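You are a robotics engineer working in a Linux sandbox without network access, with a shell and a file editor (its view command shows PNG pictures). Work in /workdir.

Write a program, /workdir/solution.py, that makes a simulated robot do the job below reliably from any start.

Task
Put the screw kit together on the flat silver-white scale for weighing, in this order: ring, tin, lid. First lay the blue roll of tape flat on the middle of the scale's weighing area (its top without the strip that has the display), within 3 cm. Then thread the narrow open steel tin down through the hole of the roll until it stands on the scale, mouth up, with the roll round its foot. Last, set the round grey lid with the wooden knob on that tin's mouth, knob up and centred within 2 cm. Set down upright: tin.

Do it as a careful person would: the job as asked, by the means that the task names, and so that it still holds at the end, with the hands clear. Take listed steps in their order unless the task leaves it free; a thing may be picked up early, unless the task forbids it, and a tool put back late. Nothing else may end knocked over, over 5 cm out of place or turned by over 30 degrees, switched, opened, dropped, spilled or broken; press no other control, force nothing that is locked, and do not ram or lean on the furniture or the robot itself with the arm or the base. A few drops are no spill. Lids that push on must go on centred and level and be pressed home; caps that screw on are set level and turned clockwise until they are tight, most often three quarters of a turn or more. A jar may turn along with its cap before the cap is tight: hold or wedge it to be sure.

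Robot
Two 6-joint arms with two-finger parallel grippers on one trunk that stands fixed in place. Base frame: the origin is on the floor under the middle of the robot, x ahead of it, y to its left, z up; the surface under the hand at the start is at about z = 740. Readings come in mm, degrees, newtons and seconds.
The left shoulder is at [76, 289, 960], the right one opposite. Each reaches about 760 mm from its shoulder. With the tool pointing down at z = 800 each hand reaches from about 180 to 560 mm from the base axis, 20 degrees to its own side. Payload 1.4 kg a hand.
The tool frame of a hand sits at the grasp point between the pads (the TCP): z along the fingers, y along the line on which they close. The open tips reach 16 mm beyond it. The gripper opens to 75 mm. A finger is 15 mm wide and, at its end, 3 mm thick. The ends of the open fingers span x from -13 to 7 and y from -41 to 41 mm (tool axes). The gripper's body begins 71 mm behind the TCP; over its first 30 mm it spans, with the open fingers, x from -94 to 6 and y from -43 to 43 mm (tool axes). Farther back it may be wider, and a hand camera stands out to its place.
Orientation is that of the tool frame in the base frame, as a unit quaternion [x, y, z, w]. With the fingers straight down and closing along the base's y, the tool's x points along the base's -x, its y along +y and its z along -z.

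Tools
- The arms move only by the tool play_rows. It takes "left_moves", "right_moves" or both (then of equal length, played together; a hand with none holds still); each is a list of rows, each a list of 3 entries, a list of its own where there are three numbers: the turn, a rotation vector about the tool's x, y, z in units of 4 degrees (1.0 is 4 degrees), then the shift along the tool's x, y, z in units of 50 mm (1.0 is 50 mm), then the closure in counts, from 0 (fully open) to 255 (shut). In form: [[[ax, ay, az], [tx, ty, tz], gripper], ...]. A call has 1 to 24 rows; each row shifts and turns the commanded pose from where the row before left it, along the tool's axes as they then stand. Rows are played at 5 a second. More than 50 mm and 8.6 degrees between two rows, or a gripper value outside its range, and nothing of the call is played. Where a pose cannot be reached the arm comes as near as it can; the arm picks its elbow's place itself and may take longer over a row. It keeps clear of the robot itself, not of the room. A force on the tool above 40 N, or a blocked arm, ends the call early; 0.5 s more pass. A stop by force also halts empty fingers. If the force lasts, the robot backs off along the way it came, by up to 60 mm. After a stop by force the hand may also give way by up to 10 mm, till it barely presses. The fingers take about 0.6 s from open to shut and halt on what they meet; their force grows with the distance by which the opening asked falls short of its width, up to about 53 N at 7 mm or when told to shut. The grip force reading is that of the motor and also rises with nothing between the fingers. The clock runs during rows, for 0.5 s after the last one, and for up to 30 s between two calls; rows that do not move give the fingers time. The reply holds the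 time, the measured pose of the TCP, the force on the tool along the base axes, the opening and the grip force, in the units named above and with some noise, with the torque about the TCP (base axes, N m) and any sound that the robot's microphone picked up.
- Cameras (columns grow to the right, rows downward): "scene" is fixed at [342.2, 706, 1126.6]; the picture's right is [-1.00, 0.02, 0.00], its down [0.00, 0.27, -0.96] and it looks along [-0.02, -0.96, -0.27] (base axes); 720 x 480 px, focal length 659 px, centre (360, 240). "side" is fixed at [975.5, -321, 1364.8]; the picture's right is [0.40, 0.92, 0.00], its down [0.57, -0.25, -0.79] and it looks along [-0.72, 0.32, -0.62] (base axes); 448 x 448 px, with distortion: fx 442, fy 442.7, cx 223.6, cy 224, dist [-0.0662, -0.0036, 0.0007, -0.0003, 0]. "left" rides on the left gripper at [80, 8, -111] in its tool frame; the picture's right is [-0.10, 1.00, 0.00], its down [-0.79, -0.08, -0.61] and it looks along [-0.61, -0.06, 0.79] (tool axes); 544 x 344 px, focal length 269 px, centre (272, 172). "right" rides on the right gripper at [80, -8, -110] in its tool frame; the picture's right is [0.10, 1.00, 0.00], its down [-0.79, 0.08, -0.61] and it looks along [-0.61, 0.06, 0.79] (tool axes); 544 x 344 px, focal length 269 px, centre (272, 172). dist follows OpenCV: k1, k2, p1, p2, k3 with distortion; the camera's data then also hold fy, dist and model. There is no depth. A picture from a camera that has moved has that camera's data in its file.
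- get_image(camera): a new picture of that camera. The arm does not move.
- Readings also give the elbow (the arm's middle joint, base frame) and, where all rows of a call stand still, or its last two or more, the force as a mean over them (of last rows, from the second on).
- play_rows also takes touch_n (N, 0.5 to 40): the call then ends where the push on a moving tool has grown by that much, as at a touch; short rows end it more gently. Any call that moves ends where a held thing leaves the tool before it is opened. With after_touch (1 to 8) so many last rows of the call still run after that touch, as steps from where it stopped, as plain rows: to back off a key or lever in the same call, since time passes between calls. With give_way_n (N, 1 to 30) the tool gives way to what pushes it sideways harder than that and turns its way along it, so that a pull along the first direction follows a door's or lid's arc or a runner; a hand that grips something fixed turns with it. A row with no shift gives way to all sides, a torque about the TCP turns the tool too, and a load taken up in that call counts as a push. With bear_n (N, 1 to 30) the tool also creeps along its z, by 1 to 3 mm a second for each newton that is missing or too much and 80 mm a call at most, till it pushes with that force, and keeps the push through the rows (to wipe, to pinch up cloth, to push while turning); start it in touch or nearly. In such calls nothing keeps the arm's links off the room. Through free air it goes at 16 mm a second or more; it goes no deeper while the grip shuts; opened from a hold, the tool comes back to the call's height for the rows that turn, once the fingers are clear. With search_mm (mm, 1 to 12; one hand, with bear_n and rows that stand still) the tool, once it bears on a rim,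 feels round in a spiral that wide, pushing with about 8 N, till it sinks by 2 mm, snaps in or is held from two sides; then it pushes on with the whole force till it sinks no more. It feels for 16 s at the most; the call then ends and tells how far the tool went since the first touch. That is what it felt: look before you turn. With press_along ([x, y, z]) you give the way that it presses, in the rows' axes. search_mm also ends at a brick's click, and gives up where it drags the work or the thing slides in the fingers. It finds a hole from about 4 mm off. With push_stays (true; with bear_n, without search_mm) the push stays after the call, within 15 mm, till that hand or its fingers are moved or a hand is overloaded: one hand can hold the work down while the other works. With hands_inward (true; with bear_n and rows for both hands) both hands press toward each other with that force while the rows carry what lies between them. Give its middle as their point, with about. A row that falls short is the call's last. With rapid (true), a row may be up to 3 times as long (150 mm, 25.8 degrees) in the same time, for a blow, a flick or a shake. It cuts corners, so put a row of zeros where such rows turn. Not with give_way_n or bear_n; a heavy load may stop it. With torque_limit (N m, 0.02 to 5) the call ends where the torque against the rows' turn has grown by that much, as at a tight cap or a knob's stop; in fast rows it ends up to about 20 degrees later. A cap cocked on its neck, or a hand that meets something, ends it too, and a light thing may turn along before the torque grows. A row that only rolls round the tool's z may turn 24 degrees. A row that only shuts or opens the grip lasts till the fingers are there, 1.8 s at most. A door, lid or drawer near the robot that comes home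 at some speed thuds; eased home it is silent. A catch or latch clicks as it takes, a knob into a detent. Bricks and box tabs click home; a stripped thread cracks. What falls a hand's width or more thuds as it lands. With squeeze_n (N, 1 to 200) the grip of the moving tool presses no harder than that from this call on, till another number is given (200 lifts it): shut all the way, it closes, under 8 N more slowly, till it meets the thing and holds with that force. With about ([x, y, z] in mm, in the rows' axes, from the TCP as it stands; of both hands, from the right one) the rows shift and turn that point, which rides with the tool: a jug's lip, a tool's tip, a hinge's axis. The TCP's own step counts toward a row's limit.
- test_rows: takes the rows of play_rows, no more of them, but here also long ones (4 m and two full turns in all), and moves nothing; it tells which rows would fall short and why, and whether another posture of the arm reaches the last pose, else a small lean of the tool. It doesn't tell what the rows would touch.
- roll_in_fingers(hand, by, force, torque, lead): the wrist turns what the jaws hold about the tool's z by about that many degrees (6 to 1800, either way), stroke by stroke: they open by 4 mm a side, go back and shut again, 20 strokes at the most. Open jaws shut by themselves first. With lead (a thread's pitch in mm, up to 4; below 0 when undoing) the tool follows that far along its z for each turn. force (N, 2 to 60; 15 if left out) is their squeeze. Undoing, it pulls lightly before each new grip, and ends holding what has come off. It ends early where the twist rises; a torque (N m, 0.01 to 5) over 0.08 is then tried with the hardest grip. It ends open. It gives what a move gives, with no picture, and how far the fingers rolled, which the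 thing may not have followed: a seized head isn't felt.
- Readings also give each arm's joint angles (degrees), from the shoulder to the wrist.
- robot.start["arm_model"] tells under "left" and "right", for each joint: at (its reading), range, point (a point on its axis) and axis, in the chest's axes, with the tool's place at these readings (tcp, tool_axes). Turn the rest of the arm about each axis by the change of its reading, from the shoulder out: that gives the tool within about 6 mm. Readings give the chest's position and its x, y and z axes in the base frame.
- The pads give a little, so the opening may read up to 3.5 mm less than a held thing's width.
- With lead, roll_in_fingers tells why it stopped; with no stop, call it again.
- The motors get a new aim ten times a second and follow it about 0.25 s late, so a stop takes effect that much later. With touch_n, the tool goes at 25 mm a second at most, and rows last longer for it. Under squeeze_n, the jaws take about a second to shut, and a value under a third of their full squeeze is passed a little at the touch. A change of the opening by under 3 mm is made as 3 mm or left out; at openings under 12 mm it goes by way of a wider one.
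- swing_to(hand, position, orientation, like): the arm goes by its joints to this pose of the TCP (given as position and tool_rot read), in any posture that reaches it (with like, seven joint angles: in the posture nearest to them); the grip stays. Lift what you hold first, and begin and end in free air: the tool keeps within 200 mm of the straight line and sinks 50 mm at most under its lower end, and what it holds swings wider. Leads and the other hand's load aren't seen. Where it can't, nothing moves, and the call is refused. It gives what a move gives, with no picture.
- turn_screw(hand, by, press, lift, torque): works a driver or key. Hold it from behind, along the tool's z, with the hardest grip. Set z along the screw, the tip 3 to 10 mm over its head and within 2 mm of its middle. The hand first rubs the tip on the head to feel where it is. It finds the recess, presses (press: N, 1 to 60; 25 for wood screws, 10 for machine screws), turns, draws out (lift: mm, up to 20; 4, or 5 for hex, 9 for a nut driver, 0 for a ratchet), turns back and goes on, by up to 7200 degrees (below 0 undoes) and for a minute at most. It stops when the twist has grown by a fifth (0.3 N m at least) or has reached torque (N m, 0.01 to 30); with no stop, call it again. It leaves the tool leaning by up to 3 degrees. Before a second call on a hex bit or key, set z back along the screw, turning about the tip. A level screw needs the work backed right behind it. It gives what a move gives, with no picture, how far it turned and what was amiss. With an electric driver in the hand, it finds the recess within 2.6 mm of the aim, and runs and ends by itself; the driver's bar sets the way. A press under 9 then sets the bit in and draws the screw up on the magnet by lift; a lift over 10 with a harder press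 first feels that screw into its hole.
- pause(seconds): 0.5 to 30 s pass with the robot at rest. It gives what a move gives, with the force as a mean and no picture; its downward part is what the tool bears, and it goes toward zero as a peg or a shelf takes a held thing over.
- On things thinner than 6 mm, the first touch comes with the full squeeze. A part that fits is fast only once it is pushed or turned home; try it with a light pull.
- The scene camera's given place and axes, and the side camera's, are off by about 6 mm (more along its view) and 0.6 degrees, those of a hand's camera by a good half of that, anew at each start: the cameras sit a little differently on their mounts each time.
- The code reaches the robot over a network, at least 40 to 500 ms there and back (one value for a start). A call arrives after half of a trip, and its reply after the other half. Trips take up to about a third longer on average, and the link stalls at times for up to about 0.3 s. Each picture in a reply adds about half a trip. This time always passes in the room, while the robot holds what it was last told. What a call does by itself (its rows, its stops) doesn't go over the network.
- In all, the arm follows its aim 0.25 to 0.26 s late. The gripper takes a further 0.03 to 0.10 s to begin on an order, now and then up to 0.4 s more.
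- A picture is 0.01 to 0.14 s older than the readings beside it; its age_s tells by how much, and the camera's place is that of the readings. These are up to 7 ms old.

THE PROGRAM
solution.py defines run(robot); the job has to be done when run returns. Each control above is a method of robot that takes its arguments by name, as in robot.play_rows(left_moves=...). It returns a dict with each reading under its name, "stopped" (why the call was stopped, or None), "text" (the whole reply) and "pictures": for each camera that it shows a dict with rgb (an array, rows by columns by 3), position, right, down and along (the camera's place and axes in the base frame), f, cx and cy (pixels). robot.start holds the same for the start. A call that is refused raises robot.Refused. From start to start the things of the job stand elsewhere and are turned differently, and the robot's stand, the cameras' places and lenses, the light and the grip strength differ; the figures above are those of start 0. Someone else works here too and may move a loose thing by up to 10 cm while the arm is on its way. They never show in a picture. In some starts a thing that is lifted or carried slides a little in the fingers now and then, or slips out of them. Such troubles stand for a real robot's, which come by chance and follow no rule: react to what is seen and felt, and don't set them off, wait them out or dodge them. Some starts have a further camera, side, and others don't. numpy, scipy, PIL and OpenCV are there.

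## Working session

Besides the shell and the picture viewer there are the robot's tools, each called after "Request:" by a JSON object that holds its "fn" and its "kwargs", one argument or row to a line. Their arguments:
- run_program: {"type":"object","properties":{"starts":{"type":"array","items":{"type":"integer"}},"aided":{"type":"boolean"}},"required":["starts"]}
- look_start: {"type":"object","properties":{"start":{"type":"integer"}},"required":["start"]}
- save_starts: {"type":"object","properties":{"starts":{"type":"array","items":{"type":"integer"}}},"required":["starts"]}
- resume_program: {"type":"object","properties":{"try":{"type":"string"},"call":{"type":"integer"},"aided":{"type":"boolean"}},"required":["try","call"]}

Start 0 reads:
clock: 0.0
left_position: [323.9, 86.5, 963.7]
left_tool_rot: [0.0, 1.0, 0.0, 0.003]
left_wrist_force: [-0.4, 0.2, -0.8]
left_moment: [0.02, 0.01, 0.04]
left_width: 74.9
left_grasp_force: 0.1
left_joint angles: [34.9, 22.6, 0.0, 81.1, 76.1, 90.2, 34.8]
left_elbow: [159.9, 231.1, 1204.1]
right_position: [349.2, -184.9, 963.4]
right_tool_rot: [0.001, 1.0, 0.003, 0.002]
right_wrist_force: [-0.4, -0.4, -0.3]
right_moment: [0.02, -0.02, 0.01]
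right_width: 74.9
right_grasp_force: 0.1
right_joint angles: [18.9, 17.4, 0.0, 88.2, 74.1, 89.7, 19.0]
right_elbow: [154.0, -268.1, 1212.0]
chest position: [-0.1, 0.0, 959.9]
chest axes: [[1.0, -0.0002, 0.0], [0.0002, 1.0, 0.0], [0.0, 0.0, 1.0]]
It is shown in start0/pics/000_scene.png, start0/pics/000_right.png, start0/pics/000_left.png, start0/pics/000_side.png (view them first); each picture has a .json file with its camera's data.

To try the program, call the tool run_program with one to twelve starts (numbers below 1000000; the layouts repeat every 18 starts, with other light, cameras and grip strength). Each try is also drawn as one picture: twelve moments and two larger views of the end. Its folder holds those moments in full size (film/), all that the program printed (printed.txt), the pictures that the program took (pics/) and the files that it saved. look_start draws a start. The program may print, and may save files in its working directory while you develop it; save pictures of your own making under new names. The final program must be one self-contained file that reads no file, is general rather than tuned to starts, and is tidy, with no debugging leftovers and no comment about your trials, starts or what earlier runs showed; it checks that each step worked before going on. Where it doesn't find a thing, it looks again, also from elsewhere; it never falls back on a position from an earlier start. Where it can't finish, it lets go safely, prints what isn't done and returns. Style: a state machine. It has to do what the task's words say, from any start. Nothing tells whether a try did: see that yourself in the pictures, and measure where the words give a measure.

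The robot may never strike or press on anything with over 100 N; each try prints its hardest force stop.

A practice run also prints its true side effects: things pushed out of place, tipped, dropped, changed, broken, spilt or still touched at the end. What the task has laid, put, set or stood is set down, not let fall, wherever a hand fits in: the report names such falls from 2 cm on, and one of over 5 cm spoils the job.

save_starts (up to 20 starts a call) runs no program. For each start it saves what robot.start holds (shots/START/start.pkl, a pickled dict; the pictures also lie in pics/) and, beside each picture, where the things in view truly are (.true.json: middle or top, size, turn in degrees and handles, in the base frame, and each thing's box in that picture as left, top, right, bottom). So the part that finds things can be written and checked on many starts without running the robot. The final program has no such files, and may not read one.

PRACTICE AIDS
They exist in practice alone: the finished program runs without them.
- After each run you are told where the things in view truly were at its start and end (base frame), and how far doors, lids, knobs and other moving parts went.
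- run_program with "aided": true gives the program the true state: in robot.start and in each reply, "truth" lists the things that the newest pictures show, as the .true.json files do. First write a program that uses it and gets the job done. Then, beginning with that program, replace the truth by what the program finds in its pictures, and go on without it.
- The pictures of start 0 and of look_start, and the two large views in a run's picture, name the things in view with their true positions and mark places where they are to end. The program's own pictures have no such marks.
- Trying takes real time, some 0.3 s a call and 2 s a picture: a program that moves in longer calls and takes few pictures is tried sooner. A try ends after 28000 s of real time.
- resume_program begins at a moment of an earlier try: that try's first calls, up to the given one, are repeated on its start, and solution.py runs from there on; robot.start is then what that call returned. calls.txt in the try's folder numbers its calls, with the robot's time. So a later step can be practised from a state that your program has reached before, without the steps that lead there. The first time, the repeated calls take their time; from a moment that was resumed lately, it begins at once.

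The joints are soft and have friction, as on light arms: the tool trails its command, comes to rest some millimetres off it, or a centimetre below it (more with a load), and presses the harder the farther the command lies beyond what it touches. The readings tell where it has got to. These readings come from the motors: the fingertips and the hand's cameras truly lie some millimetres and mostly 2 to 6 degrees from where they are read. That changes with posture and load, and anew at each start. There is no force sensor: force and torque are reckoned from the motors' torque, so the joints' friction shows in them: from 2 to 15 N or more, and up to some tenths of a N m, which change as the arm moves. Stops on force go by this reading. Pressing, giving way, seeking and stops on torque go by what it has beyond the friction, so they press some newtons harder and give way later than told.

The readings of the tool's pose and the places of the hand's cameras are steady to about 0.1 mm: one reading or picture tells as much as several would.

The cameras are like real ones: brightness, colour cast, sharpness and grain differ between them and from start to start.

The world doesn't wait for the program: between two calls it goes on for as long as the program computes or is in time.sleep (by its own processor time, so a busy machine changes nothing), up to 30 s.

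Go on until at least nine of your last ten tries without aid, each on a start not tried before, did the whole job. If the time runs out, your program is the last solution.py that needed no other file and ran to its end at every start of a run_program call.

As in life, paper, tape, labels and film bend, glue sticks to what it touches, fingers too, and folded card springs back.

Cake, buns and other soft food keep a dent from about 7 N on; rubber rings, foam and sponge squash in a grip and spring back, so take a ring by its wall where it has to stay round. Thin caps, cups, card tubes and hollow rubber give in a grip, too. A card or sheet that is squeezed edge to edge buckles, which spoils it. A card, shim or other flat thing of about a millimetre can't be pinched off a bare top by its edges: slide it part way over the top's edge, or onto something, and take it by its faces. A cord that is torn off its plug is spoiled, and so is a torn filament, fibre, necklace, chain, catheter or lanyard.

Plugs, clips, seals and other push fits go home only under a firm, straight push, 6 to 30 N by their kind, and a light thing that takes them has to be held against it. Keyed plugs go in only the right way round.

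```bash
cd /workdir; ls -laR . | head -60; cat start0/pics/*.json; nproc; free -g; python3 -V
```

```text
.:
total 16
drwxr-xr-x  4 agent agent 4096 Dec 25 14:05 .
drwxr-xr-x 22 root  root  4096 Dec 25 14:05 ..
drwxr-xr-x  2 agent agent 4096 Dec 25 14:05 pics
drwxr-xr-x  3 agent agent 4096 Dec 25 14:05 start0

./pics:
total 8
drwxr-xr-x 2 agent agent 4096 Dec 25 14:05 .
drwxr-xr-x 4 agent agent 4096 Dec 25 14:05 ..

./start0:
total 12
drwxr-xr-x 3 agent agent 4096 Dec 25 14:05 .
drwxr-xr-x 4 agent agent 4096 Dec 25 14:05 ..
drwxr-xr-x 2 agent agent 4096 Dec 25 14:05 pics

./start0/pics:
total 1364
drwxr-xr-x 2 agent agent   4096 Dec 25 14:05 .
drwxr-xr-x 3 agent agent   4096 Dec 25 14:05 ..
-rw-r--r-- 1 agent agent    192 Jan  1  1970 000_left.json
-rw-r--r-- 1 agent agent 286569 Jan  1  1970 000_left.png
-rw-r--r-- 1 agent agent    197 Jan  1  1970 000_right.json
-rw-r--r-- 1 agent agent 278053 Jan  1  1970 000_right.png
-rw-r--r-- 1 agent agent    195 Jan  1  1970 000_scene.json
-rw-r--r-- 1 agent agent 497552 Jan  1  1970 000_scene.png
-rw-r--r-- 1 agent agent    275 Jan  1  1970 000_side.json
-rw-r--r-- 1 agent agent 305906 Jan  1  1970 000_side.png
{"position": [242.1, 94.1, 1074.5], "right": [0.0988, 0.9951, 0.002], "down": [0.783, -0.0789, 0.617], "along": [0.6141, -0.0595, -0.787], "f": 269.0, "cx": 272.0, "cy": 172.0, "age_s": 0.038}{"position": [268.2, -193.8, 1072.4], "right": [-0.0948, 0.9955, 0.0074], "down": [0.7848, 0.0702, 0.6158], "along": [0.6125, 0.0642, -0.7879], "f": 269.0, "cx": 272.0, "cy": 172.0, "age_s": 0.035}{"position": [342.2, 706.0, 1126.6], "right": [-0.9998, 0.018, 0.0], "down": [0.0049, 0.2703, -0.9628], "along": [-0.0173, -0.9626, -0.2703], "f": 659.4, "cx": 360.0, "cy": 240.0, "age_s": 0.025}{"position": [975.5, -321.0, 1364.8], "right":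 [0.4013, 0.9159, 0.0], "down": [0.5663, -0.2481, -0.786], "along": [-0.7199, 0.3154, -0.6182], "f": 442.0, "cx": 223.6, "cy": 224.0, "fy": 442.7, "dist": [-0.0662, -0.0036, 0.0007, -0.0003, 0], "model": "radial", "age_s": 0.051}2
               total        used        free      shared  buff/cache   available
Mem:               3           0           3           0           0           3
Swap:              0           0           0
Python 3.13.15
```

View /workdir/start0/pics/000_scene.png

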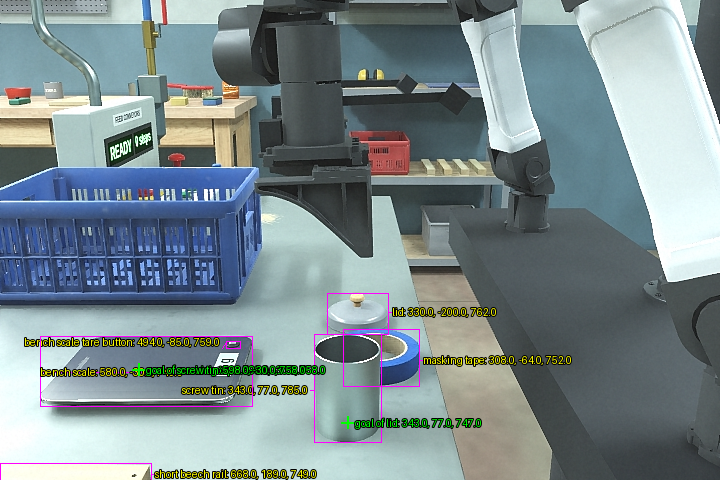

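View /workdir/start0/pics/000_right.png

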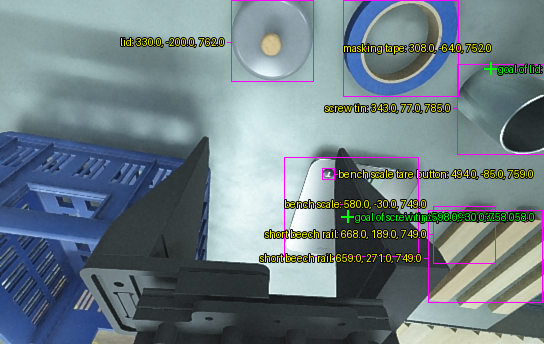

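View /workdir/start0/pics/000_left.png

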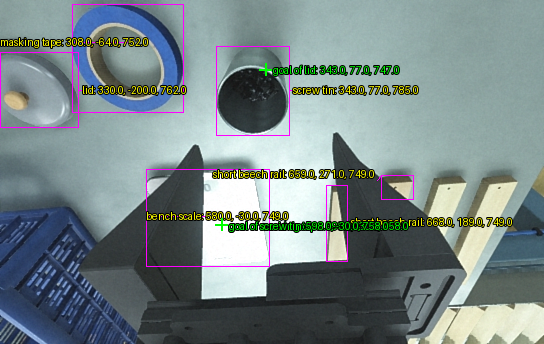

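View /workdir/start0/pics/000_side.png

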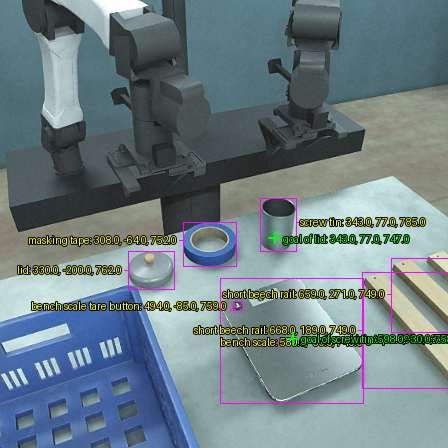

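Request:
{"fn": "save_starts", "kwargs": {
  "starts": [0,1,2,3,4,5,6,7,8,9,10,11,12,13,14,15,16,17]
}}

```text
shots/0: start.pkl, pics/000_scene.true.json, pics/000_right.true.json, pics/000_left.true.json, pics/000_side.true.json
shots/1: start.pkl, pics/000_scene.true.json, pics/000_right.true.json, pics/000_left.true.json, pics/000_side.true.json
shots/2: start.pkl, pics/000_scene.true.json, pics/000_right.true.json, pics/000_left.true.json, pics/000_side.true.json
shots/3: start.pkl, pics/000_scene.true.json, pics/000_right.true.json, pics/000_left.true.json, pics/000_side.true.json
shots/4: start.pkl, pics/000_scene.true.json, pics/000_right.true.json, pics/000_left.true.json, pics/000_side.true.json
shots/5: start.pkl, pics/000_scene.true.json, pics/000_right.true.json, pics/000_left.true.json, pics/000_side.true.json
shots/6: start.pkl, pics/000_scene.true.json, pics/000_right.true.json, pics/000_left.true.json, pics/000_side.true.json
shots/7: start.pkl, pics/000_scene.true.json, pics/000_right.true.json, pics/000_left.true.json, pics/000_side.true.json
shots/8: start.pkl, pics/000_scene.true.json, pics/000_right.true.json, pics/000_left.true.json, pics/000_side.true.json
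shots/9: start.pkl, pics/000_scene.true.json, pics/000_right.true.json, pics/000_left.true.json, pics/000_side.true.json
shots/10: start.pkl, pics/000_scene.true.json, pics/000_right.true.json, pics/000_left.true.json, pics/000_side.true.json
shots/11: start.pkl, pics/000_scene.true.json, pics/000_right.true.json, pics/000_left.true.json, pics/000_side.true.json
shots/12: start.pkl, pics/000_scene.true.json, pics/000_right.true.json, pics/000_left.true.json, pics/000_side.true.json
shots/13: start.pkl, pics/000_scene.true.json, pics/000_right.true.json, pics/000_left.true.json, pics/000_side.true.json
shots/14: start.pkl, pics/000_scene.true.json, pics/000_right.true.json, pics/000_left.true.json, pics/000_side.true.json
shots/15: start.pkl, pics/000_scene.true.json, pics/000_right.true.json, pics/000_left.true.json, pics/000_side.true.json
shots/16: start.pkl, pics/000_scene.true.json, pics/000_right.true.json, pics/000_left.true.json, pics/000_side.true.json
shots/17: start.pkl, pics/000_scene.true.json, pics/000_right.true.json, pics/000_left.true.json, pics/000_side.true.json
```

```bash
cd /workdir; ls shots/0 shots/0/pics; cat shots/0/pics/000_scene.true.json; echo; python3 -c "
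import pickle,pprint
d=pickle.load(open('shots/0/start.pkl','rb'))
for k,v in d.items():
    if k=='pictures':
        for c,p in v.items(): print(c,{a:(b.shape if a=='rgb' else b) for a,b in p.items()})
    else: print(k, repr(v))
"
```

```text
shots/0:
pics
start.pkl

shots/0/pics:
000_left.json
000_left.png
000_left.true.json
000_right.json
000_right.png
000_right.true.json
000_scene.json
000_scene.png
000_scene.true.json
000_side.json
000_side.png
000_side.true.json
{"time_s": 0.0, "things": [{"name": "masking tape", "centre": [308.0, -64.0, 752.0], "size": [112.0, 112.0, 25.0], "yaw": -75.0, "tilt": 0, "foot_top_z": [740.0, 765.0], "box": [343, 329, 419, 386]}, {"name": "bench scale pan", "top": [598.0, -30.0, 758.0], "size": [146.0, 140.0], "yaw": -90.0}, {"name": "screw tin", "centre": [343.0, 77.0, 785.0], "size": [70.0, 68.0, 90.0], "yaw": 77.0, "tilt": 0, "foot_top_z": [740.0, 830.0], "box": [314, 334, 381, 442]}, {"name": "lid", "centre": [330.0, -200.0, 762.0], "size": [91.0, 91.0, 44.0], "yaw": -90.0, "tilt": 0, "foot_top_z": [740.0, 784.0], "handles": [[330.0, -200.0, 779.0]], "box": [327, 293, 388, 334]}, {"name": "bench scale tare button", "centre": [494.0, -85.0, 759.0], "handles": [[494.0, -85.0, 761.0]], "moves": "slides", "axis": [0.0, 0.0, -1.0], "now": -0.0, "shut_open": [0.0, 2.0], "box": [226, 341, 240, 348]}, {"name": "bench scale", "centre": [580.0, -30.0, 749.0], "size": [170.0, 220.0, 18.0], "yaw": -90.0, "tilt": 0, "foot_top_z": [740.0, 758.0], "box": [40, 336, 252, 406]}, {"name": "short beech rail", "centre": [668.0, 189.0, 749.0], "size": [280.0, 42.0, 18.0], "yaw": -2.0, "tilt": 0, "foot_top_z": [740.0, 758.0], "box": [0, 463, 151, 480]}, {"name": "short beech rail", "centre": [659.0, 271.0, 749.0], "size": [280.0, 42.0, 18.0], "yaw": 0.0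, "tilt": 0, "foot_top_z": [740.0, 758.0]}]}
stopped None
text 'clock: 0.0\nleft_position: [323.9, 86.5, 963.7]\nleft_tool_rot: [0.0, 1.0, 0.0, 0.003]\nleft_wrist_force: [-0.4, 0.2, -0.8]\nleft_moment: [0.02, 0.01, 0.04]\nleft_width: 74.9\nleft_grasp_force: 0.1\nleft_joint angles: [34.9, 22.6, 0.0, 81.1, 76.1, 90.2, 34.8]\nleft_elbow: [159.9, 231.1, 1204.1]\nright_position: [349.2, -184.9, 963.4]\nright_tool_rot: [0.001, 1.0, 0.003, 0.002]\nright_wrist_force: [-0.4, -0.4, -0.3]\nright_moment: [0.02, -0.02, 0.01]\nright_width: 74.9\nright_grasp_force: 0.1\nright_joint angles: [18.9, 17.4, 0.0, 88.2, 74.1, 89.7, 19.0]\nright_elbow: [154.0, -268.1, 1212.0]\nchest position: [-0.1, 0.0, 959.9]\nchest axes: [[1.0, -0.0002, 0.0], [0.0002, 1.0, 0.0], [0.0, 0.0, 1.0]]'
clock 0.0
left_position [323.9, 86.5, 963.7]
left_tool_rot [0.0, 1.0, 0.0, 0.003]
left_wrist_force [-0.4, 0.2, -0.8]
left_moment [0.02, 0.01, 0.04]
left_width 74.9
left_grasp_force 0.1
left_joint angles [34.9, 22.6, 0.0, 81.1, 76.1, 90.2, 34.8]
left_elbow [159.9, 231.1, 1204.1]
right_position [349.2, -184.9, 963.4]
right_tool_rot [0.001, 1.0, 0.003, 0.002]
right_wrist_force [-0.4, -0.4, -0.3]
right_moment [0.02, -0.02, 0.01]
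right_width 74.9
right_grasp_force 0.1
right_joint angles [18.9, 17.4, 0.0, 88.2, 74.1, 89.7, 19.0]
right_elbow [154.0, -268.1, 1212.0]
chest position [-0.1, 0.0, 959.9]
chest axes [[1.0, -0.0002, 0.0], [0.0002, 1.0, 0.0], [0.0, 0.0, 1.0]]
scene {'position': array([ 342.2,  706. , 1126.6]), 'right': array([-0.9998,  0.018 ,  0.    ]), 'down': array([ 0.0049,  0.2703, -0.9628]), 'along': array([-0.0173, -0.9626, -0.2703]), 'f': 659.4, 'cx': 360.0, 'cy': 240.0, 'age_s': 0.025, 'rgb': (480, 720, 3)}
right {'position': array([ 268.2, -193.8, 1072.4]), 'right': array([-0.0948,  0.9955,  0.0074]), 'down': array([0.7848, 0.0702, 0.6158]), 'along': array([ 0.6125,  0.0642, -0.7879]), 'f': 269.0, 'cx': 272.0, 'cy': 172.0, 'age_s': 0.035, 'rgb': (344, 544, 3)}
left {'position': array([ 242.1,   94.1, 1074.5]), 'right': array([0.0988, 0.9951, 0.002 ]), 'down': array([ 0.783 , -0.0789,  0.617 ]), 'along': array([ 0.6141, -0.0595, -0.787 ]), 'f': 269.0, 'cx': 272.0, 'cy': 172.0, 'age_s': 0.038, 'rgb': (344, 544, 3)}
side {'position': array([ 975.5, -321. , 1364.8]), 'right': array([0.4013, 0.9159, 0.    ]), 'down': array([ 0.5663, -0.2481, -0.786 ]), 'along': array([-0.7199,  0.3154, -0.6182]), 'f': 442.0, 'cx': 223.6, 'cy': 224.0, 'fy': 442.7, 'dist': array([-0.0662, -0.0036,  0.0007, -0.0003,  0.    ]), 'model': 'radial', 'age_s': 0.051, 'rgb': (448, 448, 3)}
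arm_model {'left': {'at': [34.85, 22.56, 0.0, 81.1, 76.06, 90.23, 34.83], 'range': [[-148.0, 173.0], [-88.0, 118.0], [0.0, 0.0], [2.0, 175.0], [-88.0, 88.0], [2.0, 178.0], [-118.0, 118.0]], 'point': [[60.0, 300.0, -40.9], [76.4, 288.6, 0.0], [76.4, 288.6, 0.0], [159.5, 230.7, 243.8], [366.5, 86.5, 244.3], [399.2, 63.8, 170.5], [367.0, 86.4, 135.0]], 'axis': [[0.0, 0.0, -1.0], [0.5714, 0.8206, 0.0], [0.0, 0.0, 0.0], [0.5714, 0.8206, 0.0], [0.5714, 0.8206, 0.0], [0.8206, -0.5714, 0.0049], [-0.0062, -0.0005, 1.0]], 'slides': [False, False, False, False, False, False, False], 'tcp': [323.9, 86.4, 3.7], 'tool_axes': [[-1.0, 0.0004, -0.0062], [0.0004, 1.0, 0.0005], [0.0062, 0.0005, -1.0]]}, 'right': {'at': [18.91, 17.41, 0.0, 88.2, 74.05, 89.69, 19.02], 'range': [[-148.0, 173.0], [-88.0, 118.0], [0.0, 0.0], [2.0, 175.0], [-88.0, 88.0], [2.0, 178.0], [-118.0, 118.0]], 'point': [[60.0, -300.0, -40.9], [78.9, -293.5, 0.0], [78.9, -293.5, 0.0], [153.6, -267.9, 251.9], [392.1, -186.2, 243.8], [429.9, -173.3, 170.0], [392.7, -185.8, 134.5]], 'axis': [[0.0, 0.0, 1.0], [-0.324, 0.9461, 0.0], [0.0, 0.0, 0.0], [-0.324, 0.9461, 0.0], [-0.324, 0.9461, 0.0], [-0.946, -0.324, -0.006], [0.0039, 0.0071, -1.0]], 'slides': [False, False, False, False, False, False, False], 'tcp': [349.2, -184.8, 3.3], 'tool_axes': [[-1.0, 0.0019, -0.0039], [0.0019, 1.0, 0.0071], [0.0039, 0.0071, -1.0]]}}
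```

```bash
cd /workdir; cat > show_truth.py <<'E'
import json,glob,pickle,sys
import numpy as np
for s in (map(int,sys.argv[1:]) if sys.argv[1:] else range(18)):
    d=pickle.load(open(f'shots/{s}/start.pkl','rb'))
    T={}
    for f in glob.glob(f'shots/{s}/pics/*.true.json'):
        for t in json.load(open(f))['things']:
            T[(t['name'],tuple(t.get('centre',t.get('top'))))]=t
    print('==',s,list(d['pictures']),'L',d['left_position'],'R',d['right_position'],'scene',d['pictures']['scene']['position'],d['pictures']['scene']['f'], d['chest position'])
    for (n,c),t in sorted(T.items()):
        print('   ',n,c,t.get('size'),t.get('yaw'),t.get('foot_top_z'),t.get('handles',''))
E
python3 show_truth.py
```

```text
== 0 ['scene', 'right', 'left', 'side'] L [323.9, 86.5, 963.7] R [349.2, -184.9, 963.4] scene [ 342.2  706.  1126.6] 659.4 [-0.1, 0.0, 959.9]
    bench scale (580.0, -30.0, 749.0) [170.0, 220.0, 18.0] -90.0 [740.0, 758.0] 
    bench scale pan (598.0, -30.0, 758.0) [146.0, 140.0] -90.0 None 
    bench scale tare button (494.0, -85.0, 759.0) None None None [[494.0, -85.0, 761.0]]
    lid (330.0, -200.0, 762.0) [91.0, 91.0, 44.0] -90.0 [740.0, 784.0] [[330.0, -200.0, 779.0]]
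    masking tape (308.0, -64.0, 752.0) [112.0, 112.0, 25.0] -75.0 [740.0, 765.0] 
    screw tin (343.0, 77.0, 785.0) [70.0, 68.0, 90.0] 77.0 [740.0, 830.0] 
    short beech rail (659.0, 271.0, 749.0) [280.0, 42.0, 18.0] 0.0 [740.0, 758.0] 
    short beech rail (668.0, 189.0, 749.0) [280.0, 42.0, 18.0] -2.0 [740.0, 758.0] 
== 1 ['scene', 'right', 'left', 'side'] L [285.2, 272.7, 1002.4] R [269.0, -49.5, 963.3] scene [1121.5  125.8 1223.9] 603.7 [-0.1, -0.2, 960.0]
    bench scale (580.0, 70.0, 749.0) [170.0, 220.0, 18.0] -90.0 [740.0, 758.0] 
    bench scale pan (598.0, 70.0, 758.0) [146.0, 140.0] -90.0 None 
    bench scale tare button (494.0, 15.0, 759.0) None None None [[494.0, 15.0, 761.0]]
    lid (330.0, -100.0, 762.0) [91.0, 91.0, 44.0] -90.0 [740.0, 784.0] [[330.0, -100.0, 779.0]]
    masking tape (366.0, 121.0, 752.0) [112.0, 112.0, 25.0] -179.0 [740.0, 765.0] 
    screw tin (439.0, 315.0, 785.0) [70.0, 68.0, 90.0] -136.0 [740.0, 830.0] 
== 2 ['scene', 'right', 'left', 'side'] L [323.9, 226.7, 963.5] R [258.5, -84.3, 1004.8] scene [1396.4  440.3 1298.7] 659.4 [0.0, -0.0, 960.1]
    bench scale (580.0, 20.0, 749.0) [170.0, 220.0, 18.0] -90.0 [740.0, 758.0] 
    bench scale pan (598.0, 20.0, 758.0) [146.0, 140.0] -90.0 None 
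    bench scale tare button (494.0, -35.0, 759.0) None None None [[494.0, -35.0, 761.0]]
    lid (330.0, -150.0, 762.0) [91.0, 91.0, 44.0] -90.0 [740.0, 784.0] [[330.0, -150.0, 779.0]]
    masking tape (306.0, -7.0, 752.0) [112.0, 112.0, 25.0] -162.0 [740.0, 765.0] 
    screw tin (377.0, 270.0, 785.0) [70.0, 68.0, 90.0] -139.0 [740.0, 830.0] 
    short beech rail (659.0, 321.0, 749.0) [280.0, 42.0, 18.0] 0.0 [740.0, 758.0] 
    short beech rail (668.0, 239.0, 749.0) [280.0, 42.0, 18.0] -2.0 [740.0, 758.0] 
    short beech rail (670.0, 403.0, 749.0) [280.0, 42.0, 18.0] -1.0 [740.0, 758.0] 
== 3 ['scene', 'right', 'left', 'side'] L [302.4, 140.8, 1000.3] R [252.5, -103.8, 1021.4] scene [ 409.4  706.7 1107.4] 659.4 [0.2, 0.0, 959.9]
    bench scale (630.0, -30.0, 749.0) [170.0, 220.0, 18.0] -90.0 [740.0, 758.0] 
    bench scale pan (648.0, -30.0, 758.0) [146.0, 140.0] -90.0 None 
    bench scale tare button (544.0, -85.0, 759.0) None None None [[544.0, -85.0, 761.0]]
    lid (380.0, -200.0, 762.0) [91.0, 91.0, 44.0] -90.0 [740.0, 784.0] [[380.0, -200.0, 779.0]]
    masking tape (427.0, -60.0, 752.0) [112.0, 112.0, 25.0] -32.0 [740.0, 765.0] 
    screw tin (471.0, 120.0, 785.0) [70.0, 68.0, 90.0] 69.0 [740.0, 830.0] 
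== 4 ['scene', 'right', 'left', 'side'] L [307.8, 121.7, 963.7] R [310.7, -120.5, 963.7] scene [ 808.5  651.7 1167.1] 659.4 [-0.0, 0.0, 960.0]
    bench scale (630.0, 20.0, 749.0) [170.0, 220.0, 18.0] -90.0 [740.0, 758.0] 
    bench scale pan (648.0, 20.0, 758.0) [146.0, 140.0] -90.0 None 
    bench scale tare button (544.0, -35.0, 759.0) None None None [[544.0, -35.0, 761.0]]
    lid (380.0, -150.0, 762.0) [91.0, 91.0, 44.0] -90.0 [740.0, 784.0] [[380.0, -150.0, 779.0]]
    masking tape (379.0, 6.0, 752.0) [112.0, 112.0, 25.0] 110.0 [740.0, 765.0] 
    screw tin (325.0, 136.0, 785.0) [70.0, 68.0, 90.0] -15.0 [740.0, 830.0] 
== 5 ['scene', 'right', 'left', 'side'] L [335.5, 209.5, 962.5] R [265.9, -56.7, 964.0] scene [ 108.5  771.9 1107.8] 659.4 [-0.0, -0.2, 960.1]
    bench scale (580.0, 20.0, 749.0) [170.0, 220.0, 18.0] -90.0 [740.0, 758.0] 
    bench scale pan (598.0, 20.0, 758.0) [146.0, 140.0] -90.0 None 
    bench scale tare button (494.0, -35.0, 759.0) None None None [[494.0, -35.0, 761.0]]
    lid (330.0, -150.0, 762.0) [91.0, 91.0, 44.0] -90.0 [740.0, 784.0] [[330.0, -150.0, 779.0]]
    masking tape (368.0, -7.0, 752.0) [112.0, 112.0, 25.0] -161.0 [740.0, 765.0] 
    screw tin (307.0, 203.0, 785.0) [70.0, 68.0, 90.0] -107.0 [740.0, 830.0] 
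    short beech rail (659.0, 321.0, 749.0) [280.0, 42.0, 18.0] 0.0 [740.0, 758.0] 
    short beech rail (668.0, 239.0, 749.0) [280.0, 42.0, 18.0] -2.0 [740.0, 758.0] 
    short beech rail (670.0, 403.0, 749.0) [280.0, 42.0, 18.0] -1.0 [740.0, 758.0] 
== 6 ['scene', 'right', 'left', 'side'] L [342.5, 193.8, 963.4] R [303.2, -134.1, 963.0] scene [  71.7  733.4 1172.9] 659.4 [-0.1, 0.0, 960.1]
    bench scale (630.0, -30.0, 749.0) [170.0, 220.0, 18.0] -90.0 [740.0, 758.0] 
    bench scale pan (648.0, -30.0, 758.0) [146.0, 140.0] -90.0 None 
    bench scale tare button (544.0, -85.0, 759.0) None None None [[544.0, -85.0, 761.0]]
    lid (380.0, -200.0, 762.0) [91.0, 91.0, 44.0] -90.0 [740.0, 784.0] [[380.0, -200.0, 779.0]]
    masking tape (356.0, -84.0, 752.0) [112.0, 112.0, 25.0] -90.0 [740.0, 765.0] 
    screw tin (365.0, 234.0, 785.0) [70.0, 68.0, 90.0] 7.0 [740.0, 830.0] 
    short beech rail (709.0, 271.0, 749.0) [280.0, 42.0, 18.0] 0.0 [740.0, 758.0] 
    short beech rail (718.0, 189.0, 749.0) [280.0, 42.0, 18.0] -2.0 [740.0, 758.0] 
== 7 ['scene', 'right', 'left', 'side'] L [307.8, 131.1, 963.5] R [301.2, -142.2, 988.6] scene [1138.3  235.6 1145.4] 651.5 [-0.0, -0.0, 960.1]
    bench scale (630.0, -30.0, 749.0) [170.0, 220.0, 18.0] -90.0 [740.0, 758.0] 
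    bench scale pan (648.0, -30.0, 758.0) [146.0, 140.0] -90.0 None 
    bench scale tare button (544.0, -85.0, 759.0) None None None [[544.0, -85.0, 761.0]]
    lid (380.0, -200.0, 762.0) [91.0, 91.0, 44.0] -90.0 [740.0, 784.0] [[380.0, -200.0, 779.0]]
    masking tape (341.0, 3.0, 752.0) [112.0, 112.0, 25.0] 17.0 [740.0, 765.0] 
    screw tin (520.0, 159.0, 785.0) [70.0, 68.0, 90.0] -2.0 [740.0, 830.0] 
== 8 ['scene', 'right', 'left', 'side'] L [367.6, 238.9, 963.2] R [255.8, -86.3, 1019.9] scene [1124.3  150.7 1150.3] 612.2 [-0.1, -0.0, 960.1]
    bench scale (580.0, 20.0, 749.0) [170.0, 220.0, 18.0] -90.0 [740.0, 758.0] 
    bench scale pan (598.0, 20.0, 758.0) [146.0, 140.0] -90.0 None 
    bench scale tare button (494.0, -35.0, 759.0) None None None [[494.0, -35.0, 761.0]]
    lid (330.0, -150.0, 762.0) [91.0, 91.0, 44.0] -90.0 [740.0, 784.0] [[330.0, -150.0, 779.0]]
    masking tape (338.0, 18.0, 752.0) [112.0, 112.0, 25.0] 53.0 [740.0, 765.0] 
    screw tin (439.0, 201.0, 785.0) [70.0, 68.0, 90.0] -106.0 [740.0, 830.0] 
    short beech rail (659.0, 321.0, 749.0) [280.0, 42.0, 18.0] 0.0 [740.0, 758.0] 
    short beech rail (668.0, 239.0, 749.0) [280.0, 42.0, 18.0] -2.0 [740.0, 758.0] 
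    short beech rail (670.0, 403.0, 749.0) [280.0, 42.0, 18.0] -1.0 [740.0, 758.0] 
== 9 ['scene', 'right', 'left', 'side'] L [302.6, 137.9, 963.7] R [261.9, -77.8, 999.7] scene [ 366.2  789.  1171.2] 659.4 [-0.1, -0.2, 959.8]
    bench scale (680.0, 20.0, 749.0) [170.0, 220.0, 18.0] -90.0 [740.0, 758.0] 
    bench scale pan (698.0, 20.0, 758.0) [146.0, 140.0] -90.0 None 
    bench scale tare button (594.0, -35.0, 759.0) None None None [[594.0, -35.0, 761.0]]
    lid (430.0, -150.0, 762.0) [91.0, 91.0, 44.0] -90.0 [740.0, 784.0] [[430.0, -150.0, 779.0]]
    masking tape (408.0, 37.0, 752.0) [112.0, 112.0, 25.0] 69.0 [740.0, 765.0] 
    screw tin (419.0, 209.0, 785.0) [70.0, 68.0, 90.0] -58.0 [740.0, 830.0] 
== 10 ['scene', 'right', 'left', 'side'] L [347.8, 187.1, 962.6] R [266.0, -63.0, 964.0] scene [1049.9  496.8 1207.3] 659.4 [0.1, 0.1, 960.0]
    bench scale (630.0, 20.0, 749.0) [170.0, 220.0, 18.0] -90.0 [740.0, 758.0] 
    bench scale pan (648.0, 20.0, 758.0) [146.0, 140.0] -90.0 None 
    bench scale tare button (544.0, -35.0, 759.0) None None None [[544.0, -35.0, 761.0]]
    lid (380.0, -150.0, 762.0) [91.0, 91.0, 44.0] -90.0 [740.0, 784.0] [[380.0, -150.0, 779.0]]
    masking tape (333.0, -5.0, 752.0) [112.0, 112.0, 25.0] 21.0 [740.0, 765.0] 
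    screw tin (402.0, 293.0, 785.0) [70.0, 68.0, 90.0] -114.0 [740.0, 830.0] 
    short beech rail (709.0, 321.0, 749.0) [280.0, 42.0, 18.0] 0.0 [740.0, 758.0] 
    short beech rail (718.0, 239.0, 749.0) [280.0, 42.0, 18.0] -2.0 [740.0, 758.0] 
== 11 ['scene', 'right', 'left', 'side'] L [364.7, 239.7, 964.0] R [285.0, -424.5, 958.1] scene [1480.3  412.5 1392.3] 659.4 [-0.0, -0.0, 960.0]
    bench scale (630.0, 20.0, 749.0) [170.0, 220.0, 18.0] -90.0 [740.0, 758.0] 
    bench scale pan (648.0, 20.0, 758.0) [146.0, 140.0] -90.0 None 
    bench scale tare button (544.0, -35.0, 759.0) None None None [[544.0, -35.0, 761.0]]
    lid (380.0, -150.0, 762.0) [91.0, 91.0, 44.0] -90.0 [740.0, 784.0] [[380.0, -150.0, 779.0]]
    masking tape (398.0, 0.0, 752.0) [112.0, 112.0, 25.0] -36.0 [740.0, 765.0] 
    screw tin (398.0, 304.0, 785.0) [70.0, 68.0, 90.0] -110.0 [740.0, 830.0] 
    short beech rail (709.0, 321.0, 749.0) [280.0, 42.0, 18.0] 0.0 [740.0, 758.0] 
    short beech rail (718.0, 239.0, 749.0) [280.0, 42.0, 18.0] -2.0 [740.0, 758.0] 
    short beech rail (720.0, 403.0, 749.0) [280.0, 42.0, 18.0] -1.0 [740.0, 758.0] 
== 12 ['scene', 'right', 'left', 'side'] L [340.1, 201.6, 963.3] R [312.2, -120.2, 963.7] scene [  96.3  760.7 1150. ] 659.4 [-0.1, -0.1, 960.1]
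    bench scale (580.0, -30.0, 749.0) [170.0, 220.0, 18.0] -90.0 [740.0, 758.0] 
    bench scale pan (598.0, -30.0, 758.0) [146.0, 140.0] -90.0 None 
    bench scale tare button (494.0, -85.0, 759.0) None None None [[494.0, -85.0, 761.0]]
    lid (330.0, -200.0, 762.0) [91.0, 91.0, 44.0] -90.0 [740.0, 784.0] [[330.0, -200.0, 779.0]]
    masking tape (330.0, -38.0, 752.0) [112.0, 112.0, 25.0] -5.0 [740.0, 765.0] 
    screw tin (280.0, 186.0, 785.0) [70.0, 68.0, 90.0] 38.0 [740.0, 830.0] 
    short beech rail (659.0, 271.0, 749.0) [280.0, 42.0, 18.0] 0.0 [740.0, 758.0] 
    short beech rail (668.0, 189.0, 749.0) [280.0, 42.0, 18.0] -2.0 [740.0, 758.0] 
    short beech rail (670.0, 353.0, 749.0) [280.0, 42.0, 18.0] -1.0 [740.0, 758.0] 
== 13 ['scene', 'right', 'left', 'side'] L [313.9, 238.1, 962.8] R [266.0, -63.4, 963.7] scene [ 493.1  919.9 1072.8] 659.4 [-0.1, -0.1, 960.0]
    bench scale (630.0, 70.0, 749.0) [170.0, 220.0, 18.0] -90.0 [740.0, 758.0] 
    bench scale pan (648.0, 70.0, 758.0) [146.0, 140.0] -90.0 None 
    bench scale tare button (544.0, 15.0, 759.0) None None None [[544.0, 15.0, 761.0]]
    lid (380.0, -100.0, 762.0) [91.0, 91.0, 44.0] -90.0 [740.0, 784.0] [[380.0, -100.0, 779.0]]
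    masking tape (340.0, 61.0, 752.0) [112.0, 112.0, 25.0] 35.0 [740.0, 765.0] 
    screw tin (420.0, 345.0, 785.0) [70.0, 68.0, 90.0] -97.0 [740.0, 830.0] 
== 14 ['scene', 'right', 'left', 'side'] L [302.8, 140.6, 988.6] R [315.4, -105.5, 963.7] scene [1001.7 -484.7 1231.2] 579.3 [0.0, 0.1, 960.2]
    bench scale (630.0, -30.0, 749.0) [170.0, 220.0, 18.0] -90.0 [740.0, 758.0] 
    bench scale pan (648.0, -30.0, 758.0) [146.0, 140.0] -90.0 None 
    bench scale tare button (544.0, -85.0, 759.0) None None None [[544.0, -85.0, 761.0]]
    lid (380.0, -200.0, 762.0) [91.0, 91.0, 44.0] -90.0 [740.0, 784.0] [[380.0, -200.0, 779.0]]
    masking tape (397.0, -20.0, 752.0) [112.0, 112.0, 25.0] 130.0 [740.0, 765.0] 
    screw tin (431.0, 120.0, 785.0) [70.0, 68.0, 90.0] -97.0 [740.0, 830.0] 
== 15 ['scene', 'right', 'left', 'side'] L [321.4, 230.5, 1008.0] R [316.1, -110.4, 963.7] scene [1062.1 -252.3 1209.4] 576.3 [-0.1, 0.0, 959.9]
    bench scale (580.0, 20.0, 749.0) [170.0, 220.0, 18.0] -90.0 [740.0, 758.0] 
    bench scale pan (598.0, 20.0, 758.0) [146.0, 140.0] -90.0 None 
    bench scale tare button (494.0, -35.0, 759.0) None None None [[494.0, -35.0, 761.0]]
    lid (330.0, -150.0, 762.0) [91.0, 91.0, 44.0] -90.0 [740.0, 784.0] [[330.0, -150.0, 779.0]]
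    masking tape (342.0, 107.0, 752.0) [112.0, 112.0, 25.0] 177.0 [740.0, 765.0] 
    screw tin (475.0, 180.0, 785.0) [70.0, 68.0, 90.0] 8.0 [740.0, 830.0] 
    short beech rail (659.0, 321.0, 749.0) [280.0, 42.0, 18.0] 0.0 [740.0, 758.0] 
    short beech rail (668.0, 239.0, 749.0) [280.0, 42.0, 18.0] -2.0 [740.0, 758.0] 
== 16 ['scene', 'right', 'left', 'side'] L [304.6, 136.5, 963.6] R [254.8, -95.8, 1010.7] scene [1102.8  406.6 1236.4] 659.4 [-0.1, 0.2, 960.0]
    bench scale (680.0, 20.0, 749.0) [170.0, 220.0, 18.0] -90.0 [740.0, 758.0] 
    bench scale pan (698.0, 20.0, 758.0) [146.0, 140.0] -90.0 None 
    bench scale tare button (594.0, -35.0, 759.0) None None None [[594.0, -35.0, 761.0]]
    lid (430.0, -150.0, 762.0) [91.0, 91.0, 44.0] -90.0 [740.0, 784.0] [[430.0, -150.0, 779.0]]
    masking tape (432.0, 31.0, 752.0) [112.0, 112.0, 25.0] 117.0 [740.0, 765.0] 
    screw tin (451.0, 212.0, 785.0) [70.0, 68.0, 90.0] -51.0 [740.0, 830.0] 
== 17 ['scene', 'right', 'left', 'side'] L [310.7, 120.1, 964.4] R [260.5, -83.7, 1001.0] scene [ 915.2  560.9 1118.2] 659.4 [-0.1, 0.0, 959.9]
    bench scale (580.0, -30.0, 749.0) [170.0, 220.0, 18.0] -90.0 [740.0, 758.0] 
    bench scale pan (598.0, -30.0, 758.0) [146.0, 140.0] -90.0 None 
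    bench scale tare button (494.0, -85.0, 759.0) None None None [[494.0, -85.0, 761.0]]
    lid (330.0, -200.0, 762.0) [91.0, 91.0, 44.0] -90.0 [740.0, 784.0] [[330.0, -200.0, 779.0]]
    masking tape (331.0, 0.0, 752.0) [112.0, 112.0, 25.0] 124.0 [740.0, 765.0] 
    screw tin (407.0, 205.0, 785.0) [70.0, 68.0, 90.0] 35.0 [740.0, 830.0] 
    short beech rail (659.0, 271.0, 749.0) [280.0, 42.0, 18.0] 0.0 [740.0, 758.0] 
    short beech rail (668.0, 189.0, 749.0) [280.0, 42.0, 18.0] -2.0 [740.0, 758.0] 
```

```bash
cd /workdir; cat > mont.py <<'E'
import pickle,sys,cv2,numpy as np
cam=sys.argv[1]; starts=list(map(int,sys.argv[3:]))
ims=[]
for s in starts:
    d=pickle.load(open(f'shots/{s}/start.pkl','rb'))
    if cam not in d['pictures']: continue
    im=d['pictures'][cam]['rgb'][:,:,::-1].copy()
    cv2.putText(im,str(s),(5,25),0,0.9,(0,0,255),2)
    ims.append(im)
n=3
while len(ims)%n: ims.append(np.zeros_like(ims[0]))
cv2.imwrite(sys.argv[2],np.vstack([np.hstack(ims[i:i+n]) for i in range(0,len(ims),n)]))
E
mkdir -p v; python3 mont.py scene v/s0.png 0 1 2 3 4 5 6 7 8; python3 mont.py scene v/s1.png 9 10 11 12 13 14 15 16 17;python3 mont.py left v/l0.png 0 1 2 3 4 5 6 7 8; python3 mont.py right v/r0.png 0 1 2 3 4 5 6 7 8
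```

```text
(no output)
```

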